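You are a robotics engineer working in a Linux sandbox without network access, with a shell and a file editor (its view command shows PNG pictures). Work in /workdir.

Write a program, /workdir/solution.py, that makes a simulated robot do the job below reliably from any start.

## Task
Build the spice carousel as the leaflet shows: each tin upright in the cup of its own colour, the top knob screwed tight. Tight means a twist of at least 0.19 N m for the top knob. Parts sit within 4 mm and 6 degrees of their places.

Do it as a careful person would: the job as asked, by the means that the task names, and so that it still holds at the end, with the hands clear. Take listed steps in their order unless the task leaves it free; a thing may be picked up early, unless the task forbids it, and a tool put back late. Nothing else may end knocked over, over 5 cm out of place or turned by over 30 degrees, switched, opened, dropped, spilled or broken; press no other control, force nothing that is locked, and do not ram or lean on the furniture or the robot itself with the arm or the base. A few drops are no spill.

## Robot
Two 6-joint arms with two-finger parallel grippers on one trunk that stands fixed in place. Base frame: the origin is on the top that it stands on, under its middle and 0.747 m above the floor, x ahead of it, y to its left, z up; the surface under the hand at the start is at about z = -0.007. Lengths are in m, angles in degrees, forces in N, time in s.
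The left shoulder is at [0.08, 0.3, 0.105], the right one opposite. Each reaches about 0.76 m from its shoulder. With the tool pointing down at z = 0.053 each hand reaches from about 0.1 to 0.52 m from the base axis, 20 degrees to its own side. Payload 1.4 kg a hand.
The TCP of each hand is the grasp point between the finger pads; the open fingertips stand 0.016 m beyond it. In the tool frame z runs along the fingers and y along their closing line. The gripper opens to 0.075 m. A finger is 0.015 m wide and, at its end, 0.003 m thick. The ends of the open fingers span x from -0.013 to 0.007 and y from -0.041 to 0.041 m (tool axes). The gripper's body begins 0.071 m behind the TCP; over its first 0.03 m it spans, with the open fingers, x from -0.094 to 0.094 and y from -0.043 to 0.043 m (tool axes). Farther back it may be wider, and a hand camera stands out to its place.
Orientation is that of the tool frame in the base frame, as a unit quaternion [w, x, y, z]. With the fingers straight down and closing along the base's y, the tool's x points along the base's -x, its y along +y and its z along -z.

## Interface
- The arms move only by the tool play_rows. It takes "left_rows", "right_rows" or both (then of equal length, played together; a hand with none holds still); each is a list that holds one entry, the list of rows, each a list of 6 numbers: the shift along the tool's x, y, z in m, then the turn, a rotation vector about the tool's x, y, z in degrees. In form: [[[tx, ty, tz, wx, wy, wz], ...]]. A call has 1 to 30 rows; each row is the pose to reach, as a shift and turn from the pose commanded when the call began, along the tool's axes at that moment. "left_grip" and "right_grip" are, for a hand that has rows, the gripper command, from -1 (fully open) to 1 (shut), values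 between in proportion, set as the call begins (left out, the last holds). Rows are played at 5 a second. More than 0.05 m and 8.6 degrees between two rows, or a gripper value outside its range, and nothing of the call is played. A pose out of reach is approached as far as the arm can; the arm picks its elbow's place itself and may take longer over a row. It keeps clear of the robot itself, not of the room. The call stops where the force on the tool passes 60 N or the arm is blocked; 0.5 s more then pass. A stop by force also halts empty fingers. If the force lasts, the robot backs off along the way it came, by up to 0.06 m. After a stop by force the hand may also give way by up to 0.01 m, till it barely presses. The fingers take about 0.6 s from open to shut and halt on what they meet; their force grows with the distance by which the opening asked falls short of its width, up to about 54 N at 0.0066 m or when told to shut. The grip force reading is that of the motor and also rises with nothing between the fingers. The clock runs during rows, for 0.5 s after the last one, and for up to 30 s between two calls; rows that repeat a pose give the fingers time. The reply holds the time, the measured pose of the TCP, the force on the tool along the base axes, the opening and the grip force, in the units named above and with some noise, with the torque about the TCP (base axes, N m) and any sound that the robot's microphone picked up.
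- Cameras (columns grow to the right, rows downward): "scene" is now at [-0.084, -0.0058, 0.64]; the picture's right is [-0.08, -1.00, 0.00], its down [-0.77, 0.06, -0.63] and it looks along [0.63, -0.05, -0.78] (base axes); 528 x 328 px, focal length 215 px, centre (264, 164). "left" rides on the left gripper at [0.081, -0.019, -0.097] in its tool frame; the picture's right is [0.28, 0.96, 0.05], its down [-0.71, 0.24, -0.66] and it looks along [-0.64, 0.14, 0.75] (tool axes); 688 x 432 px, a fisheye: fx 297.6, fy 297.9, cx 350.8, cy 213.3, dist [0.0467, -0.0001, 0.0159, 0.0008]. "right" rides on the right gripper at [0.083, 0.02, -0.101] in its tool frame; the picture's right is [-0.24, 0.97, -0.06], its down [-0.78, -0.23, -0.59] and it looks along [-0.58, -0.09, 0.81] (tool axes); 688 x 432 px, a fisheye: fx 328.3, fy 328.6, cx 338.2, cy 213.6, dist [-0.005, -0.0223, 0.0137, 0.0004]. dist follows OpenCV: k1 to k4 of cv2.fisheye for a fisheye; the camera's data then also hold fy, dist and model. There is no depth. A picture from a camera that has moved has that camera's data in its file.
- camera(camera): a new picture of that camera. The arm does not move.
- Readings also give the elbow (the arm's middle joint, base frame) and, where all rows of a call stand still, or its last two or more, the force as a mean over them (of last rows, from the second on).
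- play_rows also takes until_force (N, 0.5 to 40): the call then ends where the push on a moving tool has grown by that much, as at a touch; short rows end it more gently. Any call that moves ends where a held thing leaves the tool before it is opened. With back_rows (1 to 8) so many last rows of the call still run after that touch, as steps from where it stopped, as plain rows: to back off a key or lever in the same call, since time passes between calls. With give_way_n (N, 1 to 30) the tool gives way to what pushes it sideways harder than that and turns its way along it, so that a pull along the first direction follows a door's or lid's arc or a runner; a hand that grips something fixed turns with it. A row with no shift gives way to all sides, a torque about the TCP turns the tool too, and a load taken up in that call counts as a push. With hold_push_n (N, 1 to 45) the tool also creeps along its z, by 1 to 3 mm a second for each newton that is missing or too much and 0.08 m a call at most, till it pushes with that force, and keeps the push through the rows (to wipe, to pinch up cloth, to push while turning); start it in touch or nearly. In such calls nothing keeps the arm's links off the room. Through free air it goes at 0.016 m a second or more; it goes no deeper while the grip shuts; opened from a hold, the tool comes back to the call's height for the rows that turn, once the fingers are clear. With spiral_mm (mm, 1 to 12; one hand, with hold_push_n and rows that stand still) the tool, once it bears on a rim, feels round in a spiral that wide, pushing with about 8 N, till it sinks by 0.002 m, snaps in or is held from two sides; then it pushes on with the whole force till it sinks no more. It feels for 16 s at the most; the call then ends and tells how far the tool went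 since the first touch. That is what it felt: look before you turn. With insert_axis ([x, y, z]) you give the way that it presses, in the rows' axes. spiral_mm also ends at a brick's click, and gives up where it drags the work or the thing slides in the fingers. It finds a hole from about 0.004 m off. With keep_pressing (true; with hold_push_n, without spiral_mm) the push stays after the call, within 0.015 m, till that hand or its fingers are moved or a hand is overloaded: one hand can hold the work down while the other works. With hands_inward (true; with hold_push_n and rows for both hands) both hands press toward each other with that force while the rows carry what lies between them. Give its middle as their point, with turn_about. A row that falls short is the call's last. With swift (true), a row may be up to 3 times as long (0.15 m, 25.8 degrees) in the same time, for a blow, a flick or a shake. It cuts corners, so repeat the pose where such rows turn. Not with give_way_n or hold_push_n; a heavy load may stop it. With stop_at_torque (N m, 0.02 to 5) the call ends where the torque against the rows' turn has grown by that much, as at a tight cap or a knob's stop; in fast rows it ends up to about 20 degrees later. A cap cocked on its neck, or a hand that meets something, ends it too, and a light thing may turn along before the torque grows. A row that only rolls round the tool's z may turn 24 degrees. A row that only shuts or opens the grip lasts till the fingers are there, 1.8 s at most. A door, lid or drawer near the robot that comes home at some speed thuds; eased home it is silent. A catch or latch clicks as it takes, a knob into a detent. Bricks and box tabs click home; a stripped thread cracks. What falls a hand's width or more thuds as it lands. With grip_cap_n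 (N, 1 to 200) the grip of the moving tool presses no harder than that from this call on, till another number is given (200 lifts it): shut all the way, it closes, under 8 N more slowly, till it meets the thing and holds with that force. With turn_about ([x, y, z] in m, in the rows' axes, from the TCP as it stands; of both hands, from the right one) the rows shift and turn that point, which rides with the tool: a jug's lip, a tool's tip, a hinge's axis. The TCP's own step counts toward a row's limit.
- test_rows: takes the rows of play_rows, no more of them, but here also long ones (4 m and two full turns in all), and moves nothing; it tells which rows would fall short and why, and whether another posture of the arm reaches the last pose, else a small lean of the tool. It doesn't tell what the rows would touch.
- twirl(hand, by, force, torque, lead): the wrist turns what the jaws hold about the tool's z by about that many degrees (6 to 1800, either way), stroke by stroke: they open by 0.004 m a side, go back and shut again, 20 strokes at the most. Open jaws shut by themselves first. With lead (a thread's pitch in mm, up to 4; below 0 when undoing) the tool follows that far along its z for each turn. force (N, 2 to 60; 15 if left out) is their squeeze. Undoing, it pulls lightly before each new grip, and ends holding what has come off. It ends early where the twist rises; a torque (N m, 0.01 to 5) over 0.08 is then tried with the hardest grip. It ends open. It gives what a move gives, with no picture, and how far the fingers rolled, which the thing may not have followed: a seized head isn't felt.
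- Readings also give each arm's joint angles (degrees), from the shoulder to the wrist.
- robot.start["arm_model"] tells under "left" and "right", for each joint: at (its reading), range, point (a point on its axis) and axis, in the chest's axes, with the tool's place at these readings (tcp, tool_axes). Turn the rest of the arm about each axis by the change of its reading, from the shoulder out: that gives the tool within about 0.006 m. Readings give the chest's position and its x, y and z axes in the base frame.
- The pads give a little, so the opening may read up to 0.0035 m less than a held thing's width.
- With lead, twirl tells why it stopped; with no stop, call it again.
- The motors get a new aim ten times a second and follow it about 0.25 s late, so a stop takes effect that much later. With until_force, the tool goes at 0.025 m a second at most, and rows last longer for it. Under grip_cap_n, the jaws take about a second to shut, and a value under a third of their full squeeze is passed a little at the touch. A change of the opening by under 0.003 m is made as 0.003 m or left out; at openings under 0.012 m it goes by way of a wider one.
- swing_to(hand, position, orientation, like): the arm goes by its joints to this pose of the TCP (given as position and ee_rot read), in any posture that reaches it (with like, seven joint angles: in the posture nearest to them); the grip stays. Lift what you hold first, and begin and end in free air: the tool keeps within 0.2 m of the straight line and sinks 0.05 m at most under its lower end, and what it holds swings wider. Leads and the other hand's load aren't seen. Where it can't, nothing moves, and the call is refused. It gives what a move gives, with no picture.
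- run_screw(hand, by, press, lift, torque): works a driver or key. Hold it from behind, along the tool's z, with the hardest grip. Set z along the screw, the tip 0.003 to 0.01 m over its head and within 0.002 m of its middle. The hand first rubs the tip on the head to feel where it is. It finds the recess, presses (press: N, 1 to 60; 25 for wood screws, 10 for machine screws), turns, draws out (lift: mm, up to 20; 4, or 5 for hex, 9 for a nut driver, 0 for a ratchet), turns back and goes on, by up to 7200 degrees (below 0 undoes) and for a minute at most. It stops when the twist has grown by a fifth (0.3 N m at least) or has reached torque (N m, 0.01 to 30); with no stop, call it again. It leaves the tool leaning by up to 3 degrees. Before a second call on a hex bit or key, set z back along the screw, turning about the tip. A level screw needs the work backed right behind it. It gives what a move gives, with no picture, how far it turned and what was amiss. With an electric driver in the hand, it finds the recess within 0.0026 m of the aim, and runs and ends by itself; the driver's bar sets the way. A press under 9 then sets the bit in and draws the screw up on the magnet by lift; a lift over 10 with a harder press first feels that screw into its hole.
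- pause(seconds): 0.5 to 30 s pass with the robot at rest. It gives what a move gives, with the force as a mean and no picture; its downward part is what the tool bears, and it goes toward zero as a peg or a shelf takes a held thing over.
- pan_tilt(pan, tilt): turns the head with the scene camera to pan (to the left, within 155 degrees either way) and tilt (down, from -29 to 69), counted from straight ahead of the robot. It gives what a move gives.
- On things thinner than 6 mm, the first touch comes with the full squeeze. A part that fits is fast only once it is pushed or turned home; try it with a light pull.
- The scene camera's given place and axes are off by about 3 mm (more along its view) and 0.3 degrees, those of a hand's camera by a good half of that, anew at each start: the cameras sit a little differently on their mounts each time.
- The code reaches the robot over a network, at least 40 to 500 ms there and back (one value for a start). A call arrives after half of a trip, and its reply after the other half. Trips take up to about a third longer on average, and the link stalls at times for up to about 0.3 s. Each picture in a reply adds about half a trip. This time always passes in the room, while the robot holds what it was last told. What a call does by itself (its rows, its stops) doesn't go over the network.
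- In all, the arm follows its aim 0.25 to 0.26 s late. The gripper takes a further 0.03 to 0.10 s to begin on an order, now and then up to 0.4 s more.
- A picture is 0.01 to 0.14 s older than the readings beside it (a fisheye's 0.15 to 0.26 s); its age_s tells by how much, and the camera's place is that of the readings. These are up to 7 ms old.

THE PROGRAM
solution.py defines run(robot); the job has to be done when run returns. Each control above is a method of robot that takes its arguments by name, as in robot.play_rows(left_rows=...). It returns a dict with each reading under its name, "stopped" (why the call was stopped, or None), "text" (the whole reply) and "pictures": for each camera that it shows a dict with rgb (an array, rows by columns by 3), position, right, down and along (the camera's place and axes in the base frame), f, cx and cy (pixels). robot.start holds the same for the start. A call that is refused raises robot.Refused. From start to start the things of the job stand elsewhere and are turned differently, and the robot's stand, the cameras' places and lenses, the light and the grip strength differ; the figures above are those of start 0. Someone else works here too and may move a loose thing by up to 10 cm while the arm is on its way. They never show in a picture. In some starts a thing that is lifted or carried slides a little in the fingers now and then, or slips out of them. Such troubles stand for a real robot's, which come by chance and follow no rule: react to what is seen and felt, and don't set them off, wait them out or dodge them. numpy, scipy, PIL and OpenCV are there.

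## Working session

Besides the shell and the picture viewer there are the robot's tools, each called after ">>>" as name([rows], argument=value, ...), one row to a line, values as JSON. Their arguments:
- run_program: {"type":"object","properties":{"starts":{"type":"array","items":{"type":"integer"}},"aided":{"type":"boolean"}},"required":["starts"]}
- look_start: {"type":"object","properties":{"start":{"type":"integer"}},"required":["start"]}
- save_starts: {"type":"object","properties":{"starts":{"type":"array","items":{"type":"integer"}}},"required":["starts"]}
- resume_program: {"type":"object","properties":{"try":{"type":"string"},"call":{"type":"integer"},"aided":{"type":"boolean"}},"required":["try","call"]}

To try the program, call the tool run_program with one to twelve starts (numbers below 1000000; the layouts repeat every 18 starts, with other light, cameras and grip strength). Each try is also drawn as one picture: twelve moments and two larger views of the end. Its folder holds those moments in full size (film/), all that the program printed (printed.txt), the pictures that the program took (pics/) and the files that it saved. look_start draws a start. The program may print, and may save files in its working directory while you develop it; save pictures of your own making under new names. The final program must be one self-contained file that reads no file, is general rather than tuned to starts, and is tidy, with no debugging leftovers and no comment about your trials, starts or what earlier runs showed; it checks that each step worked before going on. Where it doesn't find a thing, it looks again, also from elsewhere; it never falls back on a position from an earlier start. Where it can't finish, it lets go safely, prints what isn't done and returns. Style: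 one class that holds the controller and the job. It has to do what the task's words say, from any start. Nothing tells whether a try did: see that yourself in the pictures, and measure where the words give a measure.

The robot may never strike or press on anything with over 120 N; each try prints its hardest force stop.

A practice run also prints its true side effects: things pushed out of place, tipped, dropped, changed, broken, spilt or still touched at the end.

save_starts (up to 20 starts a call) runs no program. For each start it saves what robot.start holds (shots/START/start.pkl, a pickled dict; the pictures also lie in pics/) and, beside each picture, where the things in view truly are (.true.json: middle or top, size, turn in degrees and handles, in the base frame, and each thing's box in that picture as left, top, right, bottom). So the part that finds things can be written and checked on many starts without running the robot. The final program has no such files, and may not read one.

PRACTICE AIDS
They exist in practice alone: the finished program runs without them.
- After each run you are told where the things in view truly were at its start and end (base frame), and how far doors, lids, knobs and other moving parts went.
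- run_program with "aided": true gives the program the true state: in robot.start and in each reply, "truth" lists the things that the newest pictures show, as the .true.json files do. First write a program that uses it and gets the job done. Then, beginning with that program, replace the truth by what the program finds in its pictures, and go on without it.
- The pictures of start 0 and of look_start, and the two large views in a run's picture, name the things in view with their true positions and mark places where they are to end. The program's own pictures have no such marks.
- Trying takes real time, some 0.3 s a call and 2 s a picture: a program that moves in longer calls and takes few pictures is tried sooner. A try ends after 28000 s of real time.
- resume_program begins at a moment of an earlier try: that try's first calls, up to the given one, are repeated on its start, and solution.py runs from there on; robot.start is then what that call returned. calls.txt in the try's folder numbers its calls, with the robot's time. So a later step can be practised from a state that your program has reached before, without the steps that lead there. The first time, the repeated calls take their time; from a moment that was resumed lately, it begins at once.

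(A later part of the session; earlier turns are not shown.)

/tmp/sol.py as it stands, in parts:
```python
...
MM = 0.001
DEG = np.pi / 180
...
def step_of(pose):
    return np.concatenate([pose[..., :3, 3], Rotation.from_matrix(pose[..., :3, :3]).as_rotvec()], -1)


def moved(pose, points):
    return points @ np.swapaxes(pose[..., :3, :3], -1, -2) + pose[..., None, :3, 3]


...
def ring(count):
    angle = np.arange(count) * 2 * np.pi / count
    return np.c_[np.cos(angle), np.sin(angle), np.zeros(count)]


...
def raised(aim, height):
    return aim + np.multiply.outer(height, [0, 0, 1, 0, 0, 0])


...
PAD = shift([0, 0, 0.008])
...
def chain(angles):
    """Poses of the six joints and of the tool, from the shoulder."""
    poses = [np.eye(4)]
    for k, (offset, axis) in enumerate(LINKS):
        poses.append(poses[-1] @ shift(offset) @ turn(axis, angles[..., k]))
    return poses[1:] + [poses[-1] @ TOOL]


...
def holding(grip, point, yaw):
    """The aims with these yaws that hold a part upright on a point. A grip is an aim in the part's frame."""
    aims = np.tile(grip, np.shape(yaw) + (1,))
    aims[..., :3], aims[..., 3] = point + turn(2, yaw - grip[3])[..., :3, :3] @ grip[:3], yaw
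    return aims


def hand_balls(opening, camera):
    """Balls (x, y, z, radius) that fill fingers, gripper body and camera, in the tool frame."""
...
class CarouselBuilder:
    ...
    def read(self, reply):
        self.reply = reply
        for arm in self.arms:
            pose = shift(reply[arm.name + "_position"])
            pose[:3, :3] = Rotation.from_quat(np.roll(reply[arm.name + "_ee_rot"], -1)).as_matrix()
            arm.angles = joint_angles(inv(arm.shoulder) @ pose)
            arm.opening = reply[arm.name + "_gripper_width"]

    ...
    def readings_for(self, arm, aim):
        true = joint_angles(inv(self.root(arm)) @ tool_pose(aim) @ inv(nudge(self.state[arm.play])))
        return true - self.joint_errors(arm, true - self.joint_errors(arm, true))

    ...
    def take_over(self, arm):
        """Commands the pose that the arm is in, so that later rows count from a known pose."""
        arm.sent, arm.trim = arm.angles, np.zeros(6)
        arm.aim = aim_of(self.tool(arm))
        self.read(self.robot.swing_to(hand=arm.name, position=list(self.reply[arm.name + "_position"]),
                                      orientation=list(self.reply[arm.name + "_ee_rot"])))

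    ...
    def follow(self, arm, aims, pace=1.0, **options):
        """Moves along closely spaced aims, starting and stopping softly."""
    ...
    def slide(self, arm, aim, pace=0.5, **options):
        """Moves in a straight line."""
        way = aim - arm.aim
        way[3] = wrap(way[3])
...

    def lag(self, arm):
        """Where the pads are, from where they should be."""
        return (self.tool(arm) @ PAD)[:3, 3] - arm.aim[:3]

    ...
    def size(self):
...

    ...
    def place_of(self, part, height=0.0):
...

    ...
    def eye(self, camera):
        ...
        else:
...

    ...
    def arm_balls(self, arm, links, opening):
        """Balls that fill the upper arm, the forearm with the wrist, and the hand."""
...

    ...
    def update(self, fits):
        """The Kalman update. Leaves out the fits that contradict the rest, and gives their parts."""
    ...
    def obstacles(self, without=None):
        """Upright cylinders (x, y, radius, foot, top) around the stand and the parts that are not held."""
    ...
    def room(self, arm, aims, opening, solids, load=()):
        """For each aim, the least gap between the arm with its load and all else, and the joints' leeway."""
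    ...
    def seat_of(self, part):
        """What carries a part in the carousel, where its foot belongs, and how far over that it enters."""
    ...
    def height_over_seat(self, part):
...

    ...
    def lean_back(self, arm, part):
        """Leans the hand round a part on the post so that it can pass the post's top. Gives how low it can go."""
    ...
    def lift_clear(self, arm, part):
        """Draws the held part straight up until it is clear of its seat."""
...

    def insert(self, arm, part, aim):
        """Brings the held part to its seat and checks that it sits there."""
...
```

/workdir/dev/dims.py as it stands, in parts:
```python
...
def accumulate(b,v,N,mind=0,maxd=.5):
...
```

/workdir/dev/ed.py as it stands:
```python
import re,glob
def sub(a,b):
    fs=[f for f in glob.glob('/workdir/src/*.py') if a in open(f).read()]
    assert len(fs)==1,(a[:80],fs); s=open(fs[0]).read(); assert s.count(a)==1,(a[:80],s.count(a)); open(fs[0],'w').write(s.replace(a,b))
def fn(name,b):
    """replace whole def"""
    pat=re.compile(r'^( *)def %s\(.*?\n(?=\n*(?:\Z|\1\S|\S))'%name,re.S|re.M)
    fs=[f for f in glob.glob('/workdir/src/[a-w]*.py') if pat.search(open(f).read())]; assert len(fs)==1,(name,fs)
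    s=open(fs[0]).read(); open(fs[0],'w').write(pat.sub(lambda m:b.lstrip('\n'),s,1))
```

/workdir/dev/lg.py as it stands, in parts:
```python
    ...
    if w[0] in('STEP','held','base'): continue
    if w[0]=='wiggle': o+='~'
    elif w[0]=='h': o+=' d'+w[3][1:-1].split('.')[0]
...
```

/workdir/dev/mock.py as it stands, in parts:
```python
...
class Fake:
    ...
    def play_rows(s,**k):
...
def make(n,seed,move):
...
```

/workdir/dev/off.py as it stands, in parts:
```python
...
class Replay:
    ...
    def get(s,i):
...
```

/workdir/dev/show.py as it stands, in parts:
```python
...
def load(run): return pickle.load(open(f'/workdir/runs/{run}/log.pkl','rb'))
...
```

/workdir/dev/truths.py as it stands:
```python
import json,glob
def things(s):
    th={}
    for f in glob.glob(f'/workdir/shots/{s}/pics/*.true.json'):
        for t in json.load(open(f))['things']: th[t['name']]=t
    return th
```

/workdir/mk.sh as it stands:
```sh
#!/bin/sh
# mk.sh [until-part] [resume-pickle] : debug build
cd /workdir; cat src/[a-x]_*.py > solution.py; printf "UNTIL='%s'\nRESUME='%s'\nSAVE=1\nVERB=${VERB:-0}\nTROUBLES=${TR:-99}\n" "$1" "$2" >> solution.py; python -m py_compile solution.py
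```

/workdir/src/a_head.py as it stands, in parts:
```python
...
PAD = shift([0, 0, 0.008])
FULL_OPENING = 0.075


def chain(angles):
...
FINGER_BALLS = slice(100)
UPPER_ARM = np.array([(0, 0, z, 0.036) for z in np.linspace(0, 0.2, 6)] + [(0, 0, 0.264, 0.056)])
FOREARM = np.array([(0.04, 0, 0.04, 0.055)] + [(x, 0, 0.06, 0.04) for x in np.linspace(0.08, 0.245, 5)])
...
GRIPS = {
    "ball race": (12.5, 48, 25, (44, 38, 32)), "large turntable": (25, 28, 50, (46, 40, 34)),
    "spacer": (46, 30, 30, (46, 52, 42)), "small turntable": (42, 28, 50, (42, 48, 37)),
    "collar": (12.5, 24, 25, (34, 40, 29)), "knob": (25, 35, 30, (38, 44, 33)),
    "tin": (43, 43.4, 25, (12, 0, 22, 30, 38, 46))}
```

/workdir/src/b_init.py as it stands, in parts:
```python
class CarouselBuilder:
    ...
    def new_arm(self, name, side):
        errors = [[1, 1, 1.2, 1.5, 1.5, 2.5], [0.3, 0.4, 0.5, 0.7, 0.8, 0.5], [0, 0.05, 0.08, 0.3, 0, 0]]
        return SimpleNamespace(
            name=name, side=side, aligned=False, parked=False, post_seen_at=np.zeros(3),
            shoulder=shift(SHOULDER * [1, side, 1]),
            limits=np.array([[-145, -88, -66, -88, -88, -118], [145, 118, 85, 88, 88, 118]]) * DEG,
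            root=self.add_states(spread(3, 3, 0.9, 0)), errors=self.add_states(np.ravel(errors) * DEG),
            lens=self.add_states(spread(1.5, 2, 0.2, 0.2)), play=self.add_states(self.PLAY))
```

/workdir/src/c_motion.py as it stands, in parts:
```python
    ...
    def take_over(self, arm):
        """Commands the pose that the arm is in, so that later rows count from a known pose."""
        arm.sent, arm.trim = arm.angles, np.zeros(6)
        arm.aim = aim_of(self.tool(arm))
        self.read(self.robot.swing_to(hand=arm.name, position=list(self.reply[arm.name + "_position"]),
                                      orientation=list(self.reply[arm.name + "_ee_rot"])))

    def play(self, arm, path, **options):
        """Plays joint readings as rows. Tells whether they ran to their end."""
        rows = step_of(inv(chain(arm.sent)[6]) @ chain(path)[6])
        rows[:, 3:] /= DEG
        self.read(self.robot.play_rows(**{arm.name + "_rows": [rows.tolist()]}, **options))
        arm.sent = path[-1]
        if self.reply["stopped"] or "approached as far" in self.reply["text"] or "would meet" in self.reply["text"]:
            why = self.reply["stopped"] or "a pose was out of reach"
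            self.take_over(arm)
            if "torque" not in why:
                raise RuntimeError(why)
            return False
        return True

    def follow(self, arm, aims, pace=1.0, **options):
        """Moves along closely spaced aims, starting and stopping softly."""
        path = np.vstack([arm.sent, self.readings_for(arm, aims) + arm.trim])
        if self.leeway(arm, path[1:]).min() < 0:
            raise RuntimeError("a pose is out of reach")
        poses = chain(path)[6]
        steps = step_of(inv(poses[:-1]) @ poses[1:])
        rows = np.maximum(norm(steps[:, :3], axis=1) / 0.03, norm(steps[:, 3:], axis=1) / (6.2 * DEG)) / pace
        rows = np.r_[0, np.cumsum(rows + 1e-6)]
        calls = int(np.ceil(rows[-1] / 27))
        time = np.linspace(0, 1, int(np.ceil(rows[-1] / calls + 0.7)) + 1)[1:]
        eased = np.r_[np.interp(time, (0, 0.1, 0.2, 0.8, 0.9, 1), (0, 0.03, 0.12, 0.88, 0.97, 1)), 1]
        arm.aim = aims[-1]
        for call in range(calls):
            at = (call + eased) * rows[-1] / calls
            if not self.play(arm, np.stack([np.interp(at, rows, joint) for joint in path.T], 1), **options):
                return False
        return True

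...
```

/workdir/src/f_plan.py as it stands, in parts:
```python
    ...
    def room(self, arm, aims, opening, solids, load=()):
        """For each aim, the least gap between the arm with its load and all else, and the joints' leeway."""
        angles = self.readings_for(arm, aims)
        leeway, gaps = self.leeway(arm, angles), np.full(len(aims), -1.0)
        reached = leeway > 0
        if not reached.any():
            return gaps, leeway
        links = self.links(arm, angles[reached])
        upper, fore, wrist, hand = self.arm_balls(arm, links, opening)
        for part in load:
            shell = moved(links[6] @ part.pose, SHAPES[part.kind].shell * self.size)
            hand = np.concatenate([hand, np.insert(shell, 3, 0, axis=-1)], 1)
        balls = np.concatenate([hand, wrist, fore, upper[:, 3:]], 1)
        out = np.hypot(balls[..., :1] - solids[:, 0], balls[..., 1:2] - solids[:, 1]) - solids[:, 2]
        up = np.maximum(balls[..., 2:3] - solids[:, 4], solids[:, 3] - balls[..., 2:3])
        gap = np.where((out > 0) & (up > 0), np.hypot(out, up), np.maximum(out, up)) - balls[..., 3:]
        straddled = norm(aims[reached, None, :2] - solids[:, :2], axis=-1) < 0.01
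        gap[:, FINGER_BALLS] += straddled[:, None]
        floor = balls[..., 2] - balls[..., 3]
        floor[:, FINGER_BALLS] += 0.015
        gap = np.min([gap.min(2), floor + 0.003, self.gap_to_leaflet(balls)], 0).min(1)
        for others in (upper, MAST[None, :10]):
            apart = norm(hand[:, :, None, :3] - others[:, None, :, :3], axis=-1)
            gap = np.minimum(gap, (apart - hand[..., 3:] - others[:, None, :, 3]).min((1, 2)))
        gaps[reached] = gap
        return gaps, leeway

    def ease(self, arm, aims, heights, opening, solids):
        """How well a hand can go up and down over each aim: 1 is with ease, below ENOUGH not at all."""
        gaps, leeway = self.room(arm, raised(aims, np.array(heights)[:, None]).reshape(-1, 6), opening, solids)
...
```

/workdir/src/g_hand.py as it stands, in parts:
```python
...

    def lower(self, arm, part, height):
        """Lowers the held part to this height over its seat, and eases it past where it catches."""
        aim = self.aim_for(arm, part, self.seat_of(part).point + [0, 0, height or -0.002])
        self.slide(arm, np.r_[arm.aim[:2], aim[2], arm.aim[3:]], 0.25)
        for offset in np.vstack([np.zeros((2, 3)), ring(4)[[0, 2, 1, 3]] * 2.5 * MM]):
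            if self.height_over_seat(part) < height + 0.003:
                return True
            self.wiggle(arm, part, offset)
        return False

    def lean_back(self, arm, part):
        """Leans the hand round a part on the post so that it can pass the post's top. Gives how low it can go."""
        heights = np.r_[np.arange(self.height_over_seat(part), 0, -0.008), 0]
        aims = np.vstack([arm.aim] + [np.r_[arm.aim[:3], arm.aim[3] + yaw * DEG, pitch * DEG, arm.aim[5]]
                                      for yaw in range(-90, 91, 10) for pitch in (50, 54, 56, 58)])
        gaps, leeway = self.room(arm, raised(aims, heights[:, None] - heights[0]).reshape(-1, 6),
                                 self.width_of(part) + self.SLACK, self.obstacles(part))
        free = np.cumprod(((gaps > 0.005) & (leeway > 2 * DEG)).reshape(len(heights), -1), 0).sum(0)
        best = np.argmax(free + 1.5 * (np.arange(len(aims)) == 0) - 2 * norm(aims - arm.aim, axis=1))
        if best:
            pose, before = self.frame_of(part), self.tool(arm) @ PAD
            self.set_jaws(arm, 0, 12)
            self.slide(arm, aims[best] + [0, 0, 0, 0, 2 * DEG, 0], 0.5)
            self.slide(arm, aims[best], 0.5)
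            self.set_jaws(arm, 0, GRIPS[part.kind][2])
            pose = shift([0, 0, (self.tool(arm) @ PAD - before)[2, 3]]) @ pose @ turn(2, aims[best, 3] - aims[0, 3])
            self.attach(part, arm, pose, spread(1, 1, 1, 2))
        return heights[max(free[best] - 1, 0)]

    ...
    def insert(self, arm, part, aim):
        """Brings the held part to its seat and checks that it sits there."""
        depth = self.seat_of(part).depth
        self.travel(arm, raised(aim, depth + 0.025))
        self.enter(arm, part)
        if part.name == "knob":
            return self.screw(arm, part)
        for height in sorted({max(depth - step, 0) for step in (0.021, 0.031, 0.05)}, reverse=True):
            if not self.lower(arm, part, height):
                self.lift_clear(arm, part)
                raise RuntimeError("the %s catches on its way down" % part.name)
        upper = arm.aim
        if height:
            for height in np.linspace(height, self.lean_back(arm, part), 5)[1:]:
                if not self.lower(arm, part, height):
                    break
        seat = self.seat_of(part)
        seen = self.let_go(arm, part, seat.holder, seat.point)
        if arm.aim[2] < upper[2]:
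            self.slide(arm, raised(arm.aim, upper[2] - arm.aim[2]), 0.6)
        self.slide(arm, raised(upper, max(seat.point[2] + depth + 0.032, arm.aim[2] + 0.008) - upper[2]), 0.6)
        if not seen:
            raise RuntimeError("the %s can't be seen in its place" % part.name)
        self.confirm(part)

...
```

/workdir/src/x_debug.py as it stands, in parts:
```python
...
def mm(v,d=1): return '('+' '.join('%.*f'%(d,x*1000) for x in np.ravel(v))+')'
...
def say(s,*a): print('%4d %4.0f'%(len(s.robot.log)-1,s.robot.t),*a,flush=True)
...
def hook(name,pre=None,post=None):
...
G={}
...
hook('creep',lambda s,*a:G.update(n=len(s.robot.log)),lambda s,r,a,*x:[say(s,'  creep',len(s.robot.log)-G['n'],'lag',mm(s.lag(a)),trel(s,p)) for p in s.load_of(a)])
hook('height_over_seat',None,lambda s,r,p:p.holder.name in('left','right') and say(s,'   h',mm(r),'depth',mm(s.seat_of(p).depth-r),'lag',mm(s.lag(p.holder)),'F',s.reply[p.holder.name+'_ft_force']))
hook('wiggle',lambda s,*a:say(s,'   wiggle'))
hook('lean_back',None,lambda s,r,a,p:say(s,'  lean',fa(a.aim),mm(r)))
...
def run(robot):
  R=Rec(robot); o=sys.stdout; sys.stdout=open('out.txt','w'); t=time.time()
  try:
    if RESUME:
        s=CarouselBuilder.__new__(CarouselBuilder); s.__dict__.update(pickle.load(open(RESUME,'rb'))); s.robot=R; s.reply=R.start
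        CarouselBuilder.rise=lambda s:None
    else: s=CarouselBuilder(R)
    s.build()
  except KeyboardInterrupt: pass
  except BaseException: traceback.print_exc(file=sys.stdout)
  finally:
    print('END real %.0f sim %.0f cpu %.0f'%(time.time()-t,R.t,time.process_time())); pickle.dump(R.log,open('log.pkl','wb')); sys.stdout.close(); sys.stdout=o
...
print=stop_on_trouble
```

```bash
cd /workdir/dev && cat > k3.py <<'E'
from off import *
import re
from scipy.optimize import minimize
T=pickle.load(open('/workdir/runs/030_start54/T.pkl','rb'))
s=CarouselBuilder.__new__(CarouselBuilder); s.__dict__.update(pickle.load(open('/workdir/runs/024_start54/st0043.pkl','rb'))); arm=s.left
B=[];OK=[]
for path,q,txt in T:
    m=re.search(r'\(row (\d+):[^;]*; short by ([\d.]+)',txt); k=int(m[1])-1 if m else 99
    if m and k>17:
        u=k-float(m[2])/.01; B.append([np.interp(u,range(29),c) for c in q.T])
    OK+=list(q[14:min(k-2,27)])
B=np.array(B);OK=np.array(OK);print(len(B),len(OK))
def balls(Q):
    u,f,w,h=s.arm_balls(arm,chain(Q),.075); return np.concatenate([h,w],1),u
def gap(b,R,H):
    out=np.hypot(b[...,0],b[...,1])-R; up=b[...,2]+.105-H
    return np.where((out>0)&(up>0),np.hypot(out,up),np.maximum(out,up))-b[...,3]
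(b,ub),(o,uo)=balls(B),balls(OK)
for R in (.03,.04,.05,.06):
  for H in (.09,.11,.13,.15):
    g=gap(b,R,H).min(1); print(R,H,np.percentile(g*1000,[0,10,50,90,100]).round(),np.percentile(gap(o,R,H).min(1)*1000,[0,1,3]).round())
from collections import Counter
print(Counter(gap(b,.05,.11).argmin(1)))
def gu(b,u): return (norm(b[:,:-4,None,:3]-u[:,None,:,:3],axis=-1)-b[:,:-4,None,3]-u[:,None,:,3]).min((1,2))
print(np.percentile(gu(b,ub)*1000,[0,10,50,90,100]).round(),np.percentile(gu(o,uo)*1000,[0,1,3]).round())
# shoulder point in tool frame
P=moved(inv(chain(B)[6]),np.zeros((1,3)))[:,0]*1000
print(P[np.argsort(P[:,2])][::2].round().T)
E
OMP_NUM_THREADS=1 python k3.py
```

```text
92 2854
0.03 0.09 [27. 34. 44. 64. 81.] [22. 38. 46.]
0.03 0.11 [19. 25. 34. 54. 81.] [22. 32. 40.]
0.03 0.13 [10. 15. 27. 52. 81.] [18. 27. 32.]
0.03 0.15 [-2.  6. 24. 52. 81.] [ 9. 20. 25.]
0.04 0.09 [17. 27. 36. 56. 71.] [12. 29. 37.]
0.04 0.11 [11. 16. 26. 47. 71.] [12. 23. 30.]
0.04 0.13 [ 0.  6. 19. 42. 71.] [11. 18. 24.]
0.04 0.15 [-11.  -3.  14.  42.  71.] [-1. 11. 17.]
0.05 0.09 [ 7. 19. 29. 51. 64.] [ 2. 20. 28.]
0.05 0.11 [ 2.  7. 19. 40. 61.] [ 2. 13. 22.]
0.05 0.13 [-9.  0. 10. 32. 61.] [ 2.  9. 15.]
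0.05 0.15 [-17. -10.   4.  32.  61.] [-10.   3.   8.]
0.06 0.09 [-3. 10. 22. 46. 58.] [-8. 11. 19.]
0.06 0.11 [-8.  1. 11. 34. 51.] [-8.  4. 13.]
0.06 0.13 [-16.  -8.   4.  26.  51.] [-8.  0.  6.]
0.06 0.15 [-24. -17.  -3.  22.  51.] [-17.  -6.  -0.]
Counter({np.int64(125): 56, np.int64(99): 14, np.int64(78): 6, np.int64(98): 5, np.int64(89): 3, np.int64(69): 2, np.int64(88): 2, np.int64(111): 1, np.int64(79): 1, np.int64(59): 1, np.int64(29): 1})
[ 1.  4.  9. 32. 62.] [ 3. 11. 15.]
[[ 142.  127.   15.  107.   86.   88.   42.   44.  166.   52.   42.  115.   14.  149.   83.   78.  110.   85.   34.   62.  124.   88.   51.   53.   70.  154.  116.  125.  101.   79.   76.   75.
   131.  121.  150.   59.   72.  153.  107.   96.   69.  147.   74.   98.   84.   67.]
 [ -34.   45. -110.   57. -100.   58.  108.   92.   -6.   91. -146.   46. -154.  -60.   67.  107.   46.  -92.  122. -119.   35.   49.  102. -107.   67.  -42.  -74.  -70.   35.   45.  -77.   51.
    20.  -77.  -38.  -99.   56.   -6.   28.  -59.   36.  -11.  -68.  -68.  -82.   42.]
 [-181. -140. -130. -122. -118. -117. -115. -114. -110. -106. -105. -101.  -98.  -98.  -95.  -92.  -92.  -91.  -90.  -86.  -83.  -81.  -79.  -78.  -72.  -71.  -71.  -69.  -68.  -67.  -66.  -65.
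   -62.  -58.  -57.  -56.  -54.  -53.  -52.  -45.  -44.  -40.  -37.  -33.  -31.  -24.]]
```

```bash
cd /workdir/dev && cat > k4.py <<'E'
exec(open('k3.py').read().split('def balls')[0])
from scipy.optimize import least_squares
cb,co=chain(B),chain(OK)
def g(c,x,n):
    H=x[:4*n].reshape(n,4); S_=x[4*n:].reshape(-1,3)
    h=moved(c[6],H[:,:3]/1000)*1000
    body=np.concatenate([moved(c[0],np.c_[S_[:-1,0],0*S_[:-1,0],S_[:-1,1]]/1000),moved(c[1],np.array([[S_[-1,0],0,S_[-1,1]]])/1000)],1)*1000
    return (norm(h[:,:,None]-body[:,None],axis=-1)-H[:,3,None]-S_[:,2]).min((1,2))
rng=np.random.default_rng(0);res=[]
for t in range(14):
    n=3; x0=np.array([85,-19,-110,40, 0,45,-55,25, 0,-45,-55,25, 0,-60,55, 10,-5,45, 0,60,40.])
    r=least_squares(lambda x:np.r_[g(cb,x,n),np.minimum(g(co,x,n),0),.05*(x-x0)],x0+rng.normal(size=len(x0))*8*(t>0),loss='soft_l1',f_scale=3,max_nfev=40)
    res.append((r.cost,r.x))
res.sort(key=lambda r:r[0])
for c,x in res[:3]: print(round(c),x.round(),np.percentile(g(cb,x,n),[0,10,50,90,100]).round(),np.percentile(g(co,x,n),[0,1]).round())
print(arm.mount[:3,3])
E
OMP_NUM_THREADS=1 python k4.py
```

```text
92 2854
479 [  78.  -21. -134.   23.  -11.   38.  -74.   27.  -19.  -35.  -84.   38.  104.  -43.   24.    1.   12.   56.   -4.   60.   55.] [-9. -3. -0.  6. 13.] [-2.  1.]
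483 [  79.  -21. -135.   23.  -15.   35.  -78.   31.  -18.  -37.  -82.   37.  102.  -44.   25.    0.   12.   57.   -6.   61.   56.] [-10.  -3.   0.   6.  13.] [-3.  1.]
511 [  82.  -20. -119.   19.  -16.   45.  -65.   29.   -0.  -30.  -84.   29.  109.  -46.   17.   11.    4.   52.   -6.   51.   53.] [-8. -3.  0. 10. 17.] [-2.  1.]
[ 0.074 -0.021 -0.095]
```

```bash
cd /workdir/dev && cat > k5.py <<'E'
exec(open('k3.py').read().split('def balls')[0])
cb,co=chain(B),chain(OK)
def g(c,U,ex):
    hb=np.vstack([hand_balls(.075,arm.mount[:3,3])]+[np.array(e)*MM for e in ex]); h=moved(c[6],hb[:,:3]); U=np.array(U)*MM; u=moved(c[1],U[:,:3])
    return (norm(h[:,:,None]-u[:,None],axis=-1)-hb[:,3,None]-U[:,3]).min((1,2))*1000
for U in ([(0,0,0,60),(0,0,60,55)],[(0,0,0,65),(0,0,60,60)],[(20,0,0,60),(0,0,60,55)]):
  for ex in ([],[(78,-21,-132,23)],[(78,-21,-132,23),(-15,36,-80,30),(-15,-36,-80,30)]):
    print(U,len(ex),np.percentile(g(cb,U,ex),[0,10,50,90,100]).round(),np.percentile(g(co,U,ex),[0,1,3]).round())
E
OMP_NUM_THREADS=1 python k5.py; cat mock.py
```

```text
92 2854
[(0, 0, 0, 60), (0, 0, 60, 55)] 0 [-23. -18. -13.   9.  38.] [-21. -11.  -7.]
[(0, 0, 0, 60), (0, 0, 60, 55)] 1 [-23. -19. -13.   9.  38.] [-21. -12.  -7.]
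[(0, 0, 0, 60), (0, 0, 60, 55)] 3 [-23. -20. -14.   2.  23.] [-21. -12.  -8.]
[(0, 0, 0, 65), (0, 0, 60, 60)] 0 [-28. -23. -18.   4.  33.] [-26. -16. -12.]
[(0, 0, 0, 65), (0, 0, 60, 60)] 1 [-28. -24. -18.   4.  33.] [-26. -17. -12.]
[(0, 0, 0, 65), (0, 0, 60, 60)] 3 [-28. -25. -19.  -3.  18.] [-26. -17. -13.]
[(20, 0, 0, 60), (0, 0, 60, 55)] 0 [-39. -34. -23.  -2.  23.] [-32. -24. -20.]
[(20, 0, 0, 60), (0, 0, 60, 55)] 1 [-39. -35. -23.  -3.  23.] [-38. -25. -20.]
[(20, 0, 0, 60), (0, 0, 60, 55)] 3 [-39. -36. -25. -12.   8.] [-38. -26. -22.]
from off import *
from truths import things
import io,contextlib,traceback
class Fake:
    Refused=KeyError
    def __init__(s,n):
        s.start=pickle.load(open(f'/workdir/shots/{n}/start.pkl','rb')); s.r=dict(s.start,stopped=None,text=''); s.t=0; s.n=0; s.turned=0
    def swing_to(s,**k): return s.r
    def pan_tilt(s,**k): return s.r
    def play_rows(s,**k):
        h='left' if 'left_rows' in k else 'right'; rows=np.array(k[h+'_rows'][0]); assert len(rows)<=30,len(rows); rows[:,3:]*=DEG
        P=nudge(np.vstack([np.zeros(6),rows])); d=step_of(inv(P[:-1])@P[1:])
        assert norm(d[:,:3],axis=1).max()<.05 and norm(d[:,3:],axis=1).max()<8.6*DEG,(norm(d[:,:3],axis=1).max(),norm(d[:,3:],axis=1).max()/DEG)
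        T=shift(s.r[h+'_position']); T[:3,:3]=Rotation.from_quat(np.roll(s.r[h+'_ee_rot'],-1)).as_matrix(); T=T@P[-1]
        s.r[h+'_position']=T[:3,3]; s.r[h+'_ee_rot']=np.roll(Rotation.from_matrix(T[:3,:3]).as_quat(),1); s.t+=.2*len(rows)+.8; s.n+=1
        if h+'_grip' in k: s.r[h+'_gripper_width']=(1-k[h+'_grip'])*.0375 if k[h+'_grip']<1 else s.w
        s.r['stopped']=None
        if 'stop_at_torque' in k:
            s.turned+=1
            if s.turned>19: s.r['stopped']='torque'
        s.r[h+'_torque']=[0,0,.5 if s.turned>19 and h+'_grip' not in k else 0]
        return s.r
class M(CarouselBuilder):
    def glance(s,*a): return True
    def look(s,a): a.aligned=True
    def find(s,*a): pass
    def spot(s,a,p,*d):
        if p.name=='knob' and p.holder is s.base: p.pose[2,3]=max(p.pose[2,3]-.0007,.1925*s.size)
        return True
    def step(s):
        try: super().step()
        except RuntimeError: print('@',s.due().name,[f.name for f in traceback.extract_tb(sys.exc_info()[2])][2:],[(s.to_polar(a,a.aim)/[DEG,MM,MM,DEG,DEG,DEG]).round().tolist() for a in s.arms if not a.parked],s.goal); raise
    def route(s,a,aim): s.goal=(s.to_polar(a,aim)/[DEG,MM,MM,DEG,DEG,DEG]).round(); return super().route(a,aim)
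    def slide(s,a,aim,*x,**k): s.goal=(s.to_polar(a,aim)/[DEG,MM,MM,DEG,DEG,DEG]).round(); return super().slide(a,aim,*x,**k)
    def pick(s,a,p,aim): s.robot.w=s.width_of(p); s.o.append('%s%s%.0f'%(p.name[:3],a.name[0].upper(),aim[4]/DEG)); super().pick(a,p,aim)
    def set_down(s,a,p): s.o[-1]+='*'; super().set_down(a,p)
    def lean_back(s,a,p): r=super().lean_back(a,p); s.o[-1]+='>%.0f:%.0f'%(a.aim[4]/DEG,r*1000); return r
def make(n,seed,move):
    rg=np.random.default_rng(seed*100+n); R=Fake(n); b=M(R); b.o=[]; T={short(k):v for k,v in things(n).items()}
    b.state[0]=T['large turntable']['size'][0]/.208
    xs,ys=b.MAP; c=T['base']['centre']
    f=max(t['centre'][0]+t['size'][0]/2 for k,t in T.items() if -.0<t['centre'][1]<.4 and k!='leaflet')+.025
    b.front=np.where((ys>0)&(ys<.42),max(f,.54),.72); b.table=(xs[:,None]<b.front)&(ys>-.45)&(ys<.8)&(xs[:,None]>-.08); b.votes=b.table*2.-1
    def free(p,at):
        O=b.obstacles(p); return (norm(O[:,:2]-at[:2],axis=1)-O[:,2]).min()>SHAPES[p.kind].radius+(.03 if p.name=='knob' else .01) and b.on_table(at[None],int(SHAPES[p.kind].radius*100)+2)[0]
    for k,p in b.parts.items():
        if k in T: p.pose=shift([*T[k]['centre'][:2],0])@turn(2,rg.uniform(0,7))
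    p=[p for p in b.parts.values() if p.pose is None][0]
    while p.pose is None:
        at=np.array([rg.uniform(.0,.56),rg.uniform(-.35,.3),0])
        if free(p,at): p.pose=shift(at)
    for i in range(50*move):
        at=b.place_of(b.base)+ring(36)[rg.integers(36)]*rg.uniform(.04,.1)
        if free(b.base,at): b.base.pose=shift(at); break
    return b
if __name__=='__main__':
  seed,move=int(sys.argv[1]),int(sys.argv[2])
  for n in map(int,sys.argv[3:]) if sys.argv[3:] else range(18):
    b=make(n,seed,move); t=time.time(); f=io.StringIO()
    with contextlib.redirect_stdout(f):
        try: b.build()
        except Exception: print(traceback.format_exc()[-120:])
    o=[x for x in b.o if len(sys.argv)>3 or '*' in x or ':' in x and not x.endswith(':0') or x[3]=='R' and x[:3] in 'bal lar spa sma col kno']
    print(n,(b.place_of(b.base)[:2]*100).round(),'%.0fs'%(time.time()-t),'sim %.0f'%b.robot.t,b.robot.n,*o,list(dict.fromkeys(f.getvalue().replace('Trying again: ','').replace('The carousel is built.','').strip().split('\n'))),flush=True)
```

```bash
cd /workdir && grep -h -B3 -A7 "STOP" runs/024_start64/out.txt runs/024_start59/out.txt | cut -c1-170 | head -70; python - <<'E'
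import pickle
for s in (64,59):
  L=pickle.load(open(f'runs/024_start{s}/log.pkl','rb'))
  for i,l in enumerate(L):
    if l[2].get('stopped'): print(s,i,l[2]['stopped'],[(L[j][2].get('left_gripper_width'),L[j][2].get('right_gripper_width')) for j in (i-1,i,i+1,i+2)])
E
cd dev; OMP_NUM_THREADS=1 python mock.py 0 0 0 1 2 3 4 5 6 7 8 | cut -c1-70 & cd /workdir/dev; OMP_NUM_THREADS=1 python mock.py 0 0 9 10 11 12 13 14 15 16 17 | cut -c1-70; wait
```

```text
  74  178  pick right ball race (513 -107 12)(-10 44 0)
  79  189   spot ball r 0.77 #31 E(2.7 6.9 2.3)t0 
  81  192   spot ball r 0.67 #32 E(2.5 7.2 2.3)t0 
!! STOP stopped in row 6 (right hand): the held thing left the tool; the commanded pose is now the measured one
Trying again: stopped in row 6 (right hand): the held thing left the tool; the commanded pose is now the measured one
  86  202 STEP ball race size 1.016 cpu 15
  86  202  insert right ball race (173 22 29)(70 44 0)
Trying again: the ball race is not in the hand
  87  208 STEP ball race size 1.016 cpu 15
  96  229 STEP ball race size 1.017 cpu 16
  96  229  pick right ball race (507 -110 12)(-20 38 0)
--
 534  988 STEP ginger size 0.982 cpu 27
 534  988  insert left ginger (123 97 170)(-30 46 -0)
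!! HEARD thud
!! STOP stopped in row 7 (left hand): the held thing left the tool; the commanded pose is now the measured one
Trying again: stopped in row 7 (left hand): the held thing left the tool; the commanded pose is now the measured one
 536  992 STEP ginger size 0.982 cpu 27
 536  992  insert left ginger (123 97 170)(-30 46 -0)
Trying again: the ginger is not in the hand
 537  997 STEP ginger size 0.982 cpu 28
 546 1015 STEP ginger size 0.981 cpu 29
 546 1015  pick left ginger (139 -241 43)(-90 46 0)
64 85 stopped in row 6 (right hand): the held thing left the tool; the commanded pose is now the measured one [(0.075, 0.0464), (0.075, 0.0073), (0.075, 0.0), (0.075, 0.0)]
59 535 stopped in row 7 (left hand): the held thing left the tool; the commanded pose is now the measured one [(0.0426, 0.0526), (0.0154, 0.0526), (0.0, 0.0526), (0.0, 0.0526)]
9 [26. 21.] 9s sim 1100 499 balL38>56:9 knoL12* larL46>56:0 papL12 cin
10 [17.  2.] 10s sim 1105 475 balL44>56:0 larL46>56:0 papR22 cinR22 tu
11 [27. 12.] 8s sim 1141 493 balL38>56:0 larL46>56:0 papL22 cinR22 tur
12 [29. 13.] 8s sim 1199 517 balR44>56:0 colL12* larL46>56:0 papL22 ci
13 [34. 19.] 7s sim 1059 475 balL44>56:3 smaL12* larL46>56:0 papL46 ci
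14 [28. 16.] 11s sim 1222 532 balR44>56:0 garL12* colL38* larL46>56:0 
15 [24. 35.] 9s sim 986 463 balL44>56:4 larL46>56:0 papL12 cinL12 turL
16 [31. 18.] 7s sim 1079 483 balL32>56:0 larL46>56:0 papL22 cinL12 tur
17 [17. 12.] 9s sim 1029 469 balL38>56:4 larL46>56:0 papL12 cinL12 tur
0 [38. 19.] 8s sim 1119 509 balL32>56:8 cumL22* ginL12* smaL12* larL46
1 [28. 17.] 8s sim 1148 498 balL44>56:0 garL12* larL46>56:0 papL22 cin
2 [33. 16.] 11s sim 1171 510 balL44>56:3 turL12* larL46>56:0 papL22 ci
3 [23. 17.] 8s sim 1129 495 balL32>56:8 larL46>56:0 papR22* papL22 cin
4 [30. 12.] 9s sim 1200 521 balL32>56:8 cinL12* sumL12* larL46>56:0 pa
5 [18.  9.] 10s sim 1148 496 balL44>56:0 larL46>56:0 papR22 cinR30 tur
6 [29. 18.] 9s sim 1120 492 balL32>56:6 larL46>56:0 papL12 cinL12 turL
7 [23. 16.] 10s sim 1144 523 balL38>56:0 ginL12* colL0* larL46>56:0 pa
8 [32. 22.] 9s sim 993 470 balL38>56:0 larL46>56:0 papL22 cinL12 turL2
```

```bash
cd /workdir/dev && cat > k6.py <<'E'
from mock import *
for n in (0,3,9,13,1):
  b=make(n,0,0); a=b.left; p=b.parts['ball race']; seat=b.seat_of(p); O=b.obstacles(p); B=O[norm(O[:,:2]-seat.point[:2],axis=1)<.01]
  print(n,b.size.round(3),a.mount[:3,3]*1000)
  for pitch in (48,50,52,54,56,58):
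    aim=np.r_[seat.point+[0,0,.0125],-.4,pitch*DEG,0]; H=np.r_[0,.004,.008,.02,.04,.06,.08,.1]
    print('  ',pitch,(b.room(a,raised(aim,H),.06,B)[0]*1000).round())
E
OMP_NUM_THREADS=1 python k6.py
```

```text
0 0.995 [ 80.367 -19.034 -96.503]
   48 [-9. -9. -9. -9. -7.  0. 15. 27.]
   50 [-4. -4. -4. -4. -4.  2. 17. 28.]
   52 [-0. -0. -0. -0. -0.  5. 19. 30.]
   54 [ 4.  4.  4.  4.  4.  8. 21. 32.]
   56 [ 3.  7.  8.  8.  8. 11. 23. 34.]
   58 [-2.  2.  6. 13. 13. 15. 26. 36.]
3 0.952 [ 83.759 -12.29  -96.724]
   48 [-8. -8. -8. -8. -7.  5. 12. 17.]
   50 [-4. -4. -4. -4. -3.  8. 11. 15.]
   52 [ 0.  0.  0.  0.  1. 11. 11. 13.]
   54 [ 4.  4.  4.  4.  6. 13. 11. 12.]
   56 [-1.  3.  7.  9. 10. 16. 12. 11.]
   58 [-6. -2.  2. 13. 14. 18. 13. 11.]
9 1.043 [ 83.804 -17.202 -99.635]
   48 [-9. -9. -9. -9. -9. -7. -0.  7.]
   50 [-5. -5. -5. -5. -5. -3. -1.  4.]
   52 [-0. -0. -0. -0. -0.  1. -2.  2.]
   54 [ 4.  4.  4.  4.  4.  3. -1.  1.]
   56 [ 3.  7.  8.  8.  8.  6. -1. -0.]
   58 [-3.  1.  5. 12. 12.  9.  1. -1.]
13 0.928 [ 78.344 -15.887 -96.143]
   48 [-8. -8. -8. -8. -6.  9. 22. 36.]
   50 [-4. -4. -4. -4. -3. 11. 24. 37.]
   52 [ 0.  0.  0.  0.  2. 13. 26. 39.]
   54 [ 4.  4.  4.  4.  6. 16. 29. 40.]
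   56 [ 3.  7.  9.  9. 10. 19. 31. 42.]
   58 [-2.  2.  6. 13. 14. 21. 34. 43.]
1 1.048 [ 78.374 -15.492 -97.861]
   48 [-9. -9. -9. -9. -9. -7.  7. 20.]
   50 [-5. -5. -5. -5. -5. -3.  9. 22.]
   52 [-0. -0. -0. -0. -0.  1. 12. 25.]
   54 [ 4.  4.  4.  4.  4.  5. 15. 27.]
   56 [ 6.  8.  8.  8.  8.  9. 17. 30.]
   58 [ 1.  5.  9. 12. 12. 14. 19. 32.]
```

```bash
cd /workdir && cp -r src /tmp/src_before_push
cat > /tmp/e1.py <<'E'
import sys; sys.path.insert(0,'/workdir/dev')
from ed import *
sub('''FULL_OPENING = 0.075
''','''FULL_OPENING = 0.075
STIFFNESS = np.array([80, 80, 80, 10, 10, 10])  # of the joints, in N m per radian
''')
sub('''UPPER_ARM = np.array([(0, 0, z, 0.036) for z in np.linspace(0, 0.2, 6)] + [(0, 0, 0.264, 0.056)])''',
'''UPPER_ARM = np.array([(0, 0, z, radius) for z, radius in (
    (0, 50), (60, 45), (90, 36), (120, 36), (160, 36), (200, 36), (264, 56))]) * MM''')
sub('''post_seen_at=np.zeros(3),''','''post_seen_at=np.zeros(3), barred=[],''')
sub('''        arm.sent, arm.trim = arm.angles, np.zeros(6)
''','''        arm.sent, arm.trim, arm.push = arm.angles, np.zeros(6), 0
''')
fn('play','''
    def play(self, arm, path, **options):
        """Plays joint readings as rows. Tells whether they ran to their end."""
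        rows = step_of(inv(chain(arm.sent)[6]) @ chain(path)[6])
        rows[:, 3:] /= DEG
        self.read(self.robot.play_rows(**{arm.name + "_rows": [rows.tolist()]}, **options))
        arm.sent, why = path[-1], self.reply["stopped"]
        if "approached as far" in self.reply["text"]:
            arm.barred.append(arm.angles)
            why = why or "a pose was out of reach"
        if why:
            self.take_over(arm)
            if "torque" not in why:
                raise RuntimeError(why)
        return not why
''')
sub('''        """Moves along closely spaced aims, starting and stopping softly."""
        path = np.vstack([arm.sent, self.readings_for(arm, aims) + arm.trim])
        if self.leeway(arm, path[1:]).min() < 0:
            raise RuntimeError("a pose is out of reach")
''','''        """Moves along closely spaced aims, starting and stopping softly, and bears down with the arm's push."""
        path = self.readings_for(arm, aims)
        if self.leeway(arm, path).min() < -DEG:
            raise RuntimeError("a pose is out of reach")
        heights = (chain(path[:, None] + 1e-4 * np.eye(7, 6))[6] @ PAD)[..., 2, 3]
        levers = (heights[:, :6] - heights[:, 6:]) / 1e-4
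        path = np.vstack([arm.sent, np.clip(path + arm.trim - arm.push * levers / STIFFNESS, *arm.limits)])
''')
sub('''        gaps[reached] = gap
        return gaps, leeway
''','''        gaps[reached] = gap
        for barred in arm.barred:
            gaps = np.minimum(gaps, 0.1 * np.nan_to_num(norm((angles - barred)[:, 1:], axis=1)) - 0.012)
        return gaps, leeway
''')
fn('wiggle','''
    def wiggle(self, arm, part, sink, sway):
        """Twists the held part to and fro about its axis, while it sinks and sways from side to side."""
        phase = np.linspace(0, 2 * np.pi, 49)
        axis = self.place_of(part)
        points = axis + np.outer(np.sin(phase), sway) - np.outer(np.minimum(phase / 4, 1), [0, 0, sink])
        aims = holding(arm.aim - np.r_[axis, 0, 0, 0], points, arm.aim[3] + 18 * DEG * np.sin(2 * phase))
        gaps, leeway = self.room(arm, aims, arm.opening, self.obstacles(part))
        self.follow(arm, aims[gaps >= min(gaps[-1] - 0.002, 0.003)])
''')
fn('lower','''
    def lower(self, arm, part, height):
        """Lowers the held part to this height over its seat. Where it catches or sits tight, twists and pushes."""
        stalls = gain = 0
        for _ in range(60):
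            left = self.height_over_seat(part) - height
            if stalls > 7 or left < 2.5 * MM and (height or not arm.push or gain < 0.8 * MM):
                break
            sink = min(left + 2 * MM, 0.012, 0.014 - self.lag(arm)[2])
            if arm.push:
                self.wiggle(arm, part, sink, ring(8)[3 * stalls % 8] * np.clip(stalls - 1, 0, 2) * 3.5 * MM)
            else:
                self.slide(arm, raised(arm.aim, -sink), 0.25)
            gain = left + height - self.height_over_seat(part)
            stalls = stalls + 1 if gain < 1.2 * MM else 0
            if gain < min(0.007, left - 2.5 * MM):
                arm.push = min(arm.push + 2, 4 if part.kind == "tin" else 20)
            elif gain > 0.013:
                arm.push = max(arm.push - 4, 0)
        if arm.push:
            arm.push = 0
            self.slide(arm, raised(arm.aim, self.lag(arm)[2] - 0.003))
        return self.height_over_seat(part) < height + 0.006
''')
sub('''for pitch in (50, 54, 56, 58)])''','''for pitch in (50, 53, 55, 56, 58)])''')
sub('''np.arange(self.height_over_seat(part), 0, -0.008)''','''np.arange(self.height_over_seat(part), 0, -0.004)''')
sub('''        free = np.cumprod(((gaps > 0.005) & (leeway > 2 * DEG)).reshape(len(heights), -1), 0).sum(0)
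        best = np.argmax(free + 1.5 * (np.arange(len(aims)) == 0) - 2 * norm(aims - arm.aim, axis=1))
''','''        gaps = np.minimum.accumulate(np.minimum(gaps, 0.06 * leeway).reshape(len(heights), -1))
        free = (gaps > 0.003).sum(0)
        worth = free + 30 * np.clip(gaps, 0, 0.012).sum(0) - 4 * norm(aims - arm.aim, axis=1)
        best = np.argmax(worth + 3 * (np.arange(len(aims)) == 0))
''')
sub('''        for height in sorted({max(depth - step, 0) for step in (0.021, 0.031, 0.05)}, reverse=True):
            if not self.lower(arm, part, height):
                self.lift_clear(arm, part)
                raise RuntimeError("the %s catches on its way down" % part.name)
        upper = arm.aim
        if height:
            for height in np.linspace(height, self.lean_back(arm, part), 5)[1:]:
                if not self.lower(arm, part, height):
                    break
''','''        height = max(depth - 0.05, 0)
        if not self.lower(arm, part, height):
            self.lift_clear(arm, part)
            raise RuntimeError("the %s catches on its way down" % part.name)
        upper = arm.aim
        if height:
            self.lower(arm, part, self.lean_back(arm, part))
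''')
sub('''"ball race": (12.5, 48, 25,''','''"ball race": (13, 48, 50,''')
sub('''"spacer": (46, 30, 30,''','''"spacer": (46, 30, 45,''')
sub('''"collar": (12.5, 24, 25,''','''"collar": (12.5, 24, 40,''')
sub('''s.robot=R; s.reply=R.start
''','''s.robot=R; s.reply=R.start
        for a in s.arms: a.__dict__.setdefault('barred',[]); a.__dict__.setdefault('push',0)
''')
sub('''hook('height_over_seat',None,lambda s,r,p:p.holder.name in('left','right') and say(s,'   h',mm(r),'depth',mm(s.seat_of(p).depth-r),'lag',mm(s.lag(p.holder)),'F',s.reply[p.holder.name+'_ft_force']))
hook('wiggle',lambda s,*a:say(s,'   wiggle'))''','''def h_(s,r,p):
    if p.holder.name in('left','right') and G.get('h')!=len(s.robot.log):
        G['h']=len(s.robot.log); T=s.robot.T
        say(s,'   h',mm(r),'depth',mm(s.seat_of(p).depth-r),'lag',mm(s.lag(p.holder)),'F',s.reply[p.holder.name+'_ft_force'],*[mm(T[k]['centre'],0)+'t%d'%T[k]['tilt'] for k in(p.name,'base') if k in T])
hook('height_over_seat',None,h_)
hook('wiggle',lambda s,a,*x:say(s,'   wiggle',a.push))''')
E
python /tmp/e1.py; sed -i "s/if w\[0\]=='wiggle': o+='~'/if w[0]=='wiggle': o+='~'+''.join(w[1:])/" dev/lg.py; TR=1 sh mk.sh "large turntable" /workdir/runs/024_start67/st0078.pkl; python dev/lg.py 024_67 0 110; ls runs/024_start58/*.pkl runs/024_start67/*.pkl
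```

```text
=== 024_67 inspR tg(r paprika T) inspR inspR inspL tg(l paprika T) inspL inspL inspL
51 pick left ball race (219 284 12)(40 38 0) s.84#21 s.82#22 | 62 ins(338 191 28)(-20 38 0) s.86#24 c3(1 0)t0 d9 d10~ d10~ d10~ d10~ d10~ d10~ d10 <77 the ball race catches on its way down> | 78 ins(337 191 28)(-20 38 0) s.83#26 c3(1 0)t0 d-0 s.83#27 c2(3 -2)t0 d-0 s.83#28 c2(0 1)t0 d9 d10~ d12~ d14~ d14~ d15~ d15~ d16 <103 the ball race catches on its way down> | 104 ins(338 191 28)(-50 38 -0) tg(s base T) <106 glance: moved; unknown []> <106 something has been moved> <106 set_down left ball race> <106 !! STOP stopped in row 8 (left hand): the force on the tool passed its limit at 81 N (the readings are from after the stop); the commanded pose is now> <106 stopped in row 8 (left hand): the force on the tool passed its limit at 81 N (the readings are from after the stop); the commanded pose is now the mea> <106 END real 208 sim 243 cpu 10>
runs/024_start58/log.pkl
runs/024_start58/st0004.pkl
runs/024_start58/st0043.pkl
runs/024_start58/st0054.pkl
runs/024_start58/st0061.pkl
runs/024_start58/st0071.pkl
runs/024_start58/st0084.pkl
runs/024_start58/st0100.pkl
runs/024_start58/st0119.pkl
runs/024_start67/log.pkl
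runs/024_start67/st0004.pkl
runs/024_start67/st0043.pkl
runs/024_start67/st0051.pkl
runs/024_start67/st0062.pkl
runs/024_start67/st0078.pkl
runs/024_start67/st0104.pkl
runs/024_start67/st0106.pkl
```

```bash
cd /workdir && TR=2 sh mk.sh "large turntable" /workdir/runs/024_start67/st0051.pkl; tail -3 solution.py
```

```text
SAVE=1
VERB=0
TROUBLES=2
```

>>> resume_program(try="024_start67", call=51, aided=true)

```text
start 67: the program ran to its end; ended at 289 s after 55 calls; force stops 0; side effects: none; picture: runs/031_start67/film.png
truly, at the start (base frame, m): carousel base middle [0.336, 0.189, 0.089], turned -111.0 degrees; ball race middle [0.219, 0.283, 0.0], turned 0.0 degrees; paprika tin middle [0.153, -0.266, 0.02], turned 151.0 degrees; turmeric tin middle [0.351, -0.1, 0.02], turned 97.0 degrees; oregano tin middle [0.44, -0.034, 0.02], turned 84.0 degrees; cinnamon tin middle [0.235, 0.387, 0.02], turned -7.0 degrees; poppy tin middle [0.27, 0.023, 0.02], turned 117.0 degrees; garlic tin middle [0.427, 0.032, 0.02], turned 58.0 degrees; large turntable middle [0.478, 0.529, 0.011], turned 70.0 degrees; cumin tin middle [0.358, 0.01, 0.02], turned -110.0 degrees; sumac tin middle [0.428, -0.115, 0.02], turned -167.0 degrees; pepper tin middle [0.492, 0.141, 0.02], turned 74.0 degrees; ginger tin middle [0.209, 0.144, 0.02], turned 36.0 degrees; small turntable middle [0.459, 0.319, 0.021], turned -106.0 degrees; spacer column middle [0.176, -0.023, 0.021], turned 30.0 degrees; brass collar middle [0.493, 0.22, 0.0], turned -65.0 degrees
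truly, at the end (base frame, m): carousel base middle [0.337, 0.185, 0.089], turned -107.0 degrees; ball race middle [0.337, 0.185, 0.03], turned -58.0 degrees; paprika tin middle [0.153, -0.266, 0.02], turned 151.0 degrees; turmeric tin middle [0.351, -0.1, 0.02], turned 97.0 degrees; oregano tin middle [0.44, -0.034, 0.02], turned 84.0 degrees; cinnamon tin middle [0.235, 0.387, 0.02], turned -7.0 degrees; poppy tin middle [0.27, 0.023, 0.02], turned 117.0 degrees; garlic tin middle [0.427, 0.032, 0.02], turned 58.0 degrees; large turntable middle [0.478, 0.529, 0.011], turned 70.0 degrees; cumin tin middle [0.358, 0.01, 0.02], turned -110.0 degrees; sumac tin middle [0.428, -0.115, 0.02], turned -167.0 degrees; pepper tin middle [0.492, 0.141, 0.02], turned 74.0 degrees; ginger tin middle [0.209, 0.144, 0.02], turned 36.0 degrees; small turntable middle [0.459, 0.319, 0.021], turned -106.0 degrees; spacer column middle [0.176, -0.023, 0.021], turned 30.0 degrees; brass collar middle [0.493, 0.22, 0.0], turned -65.0 degrees
```

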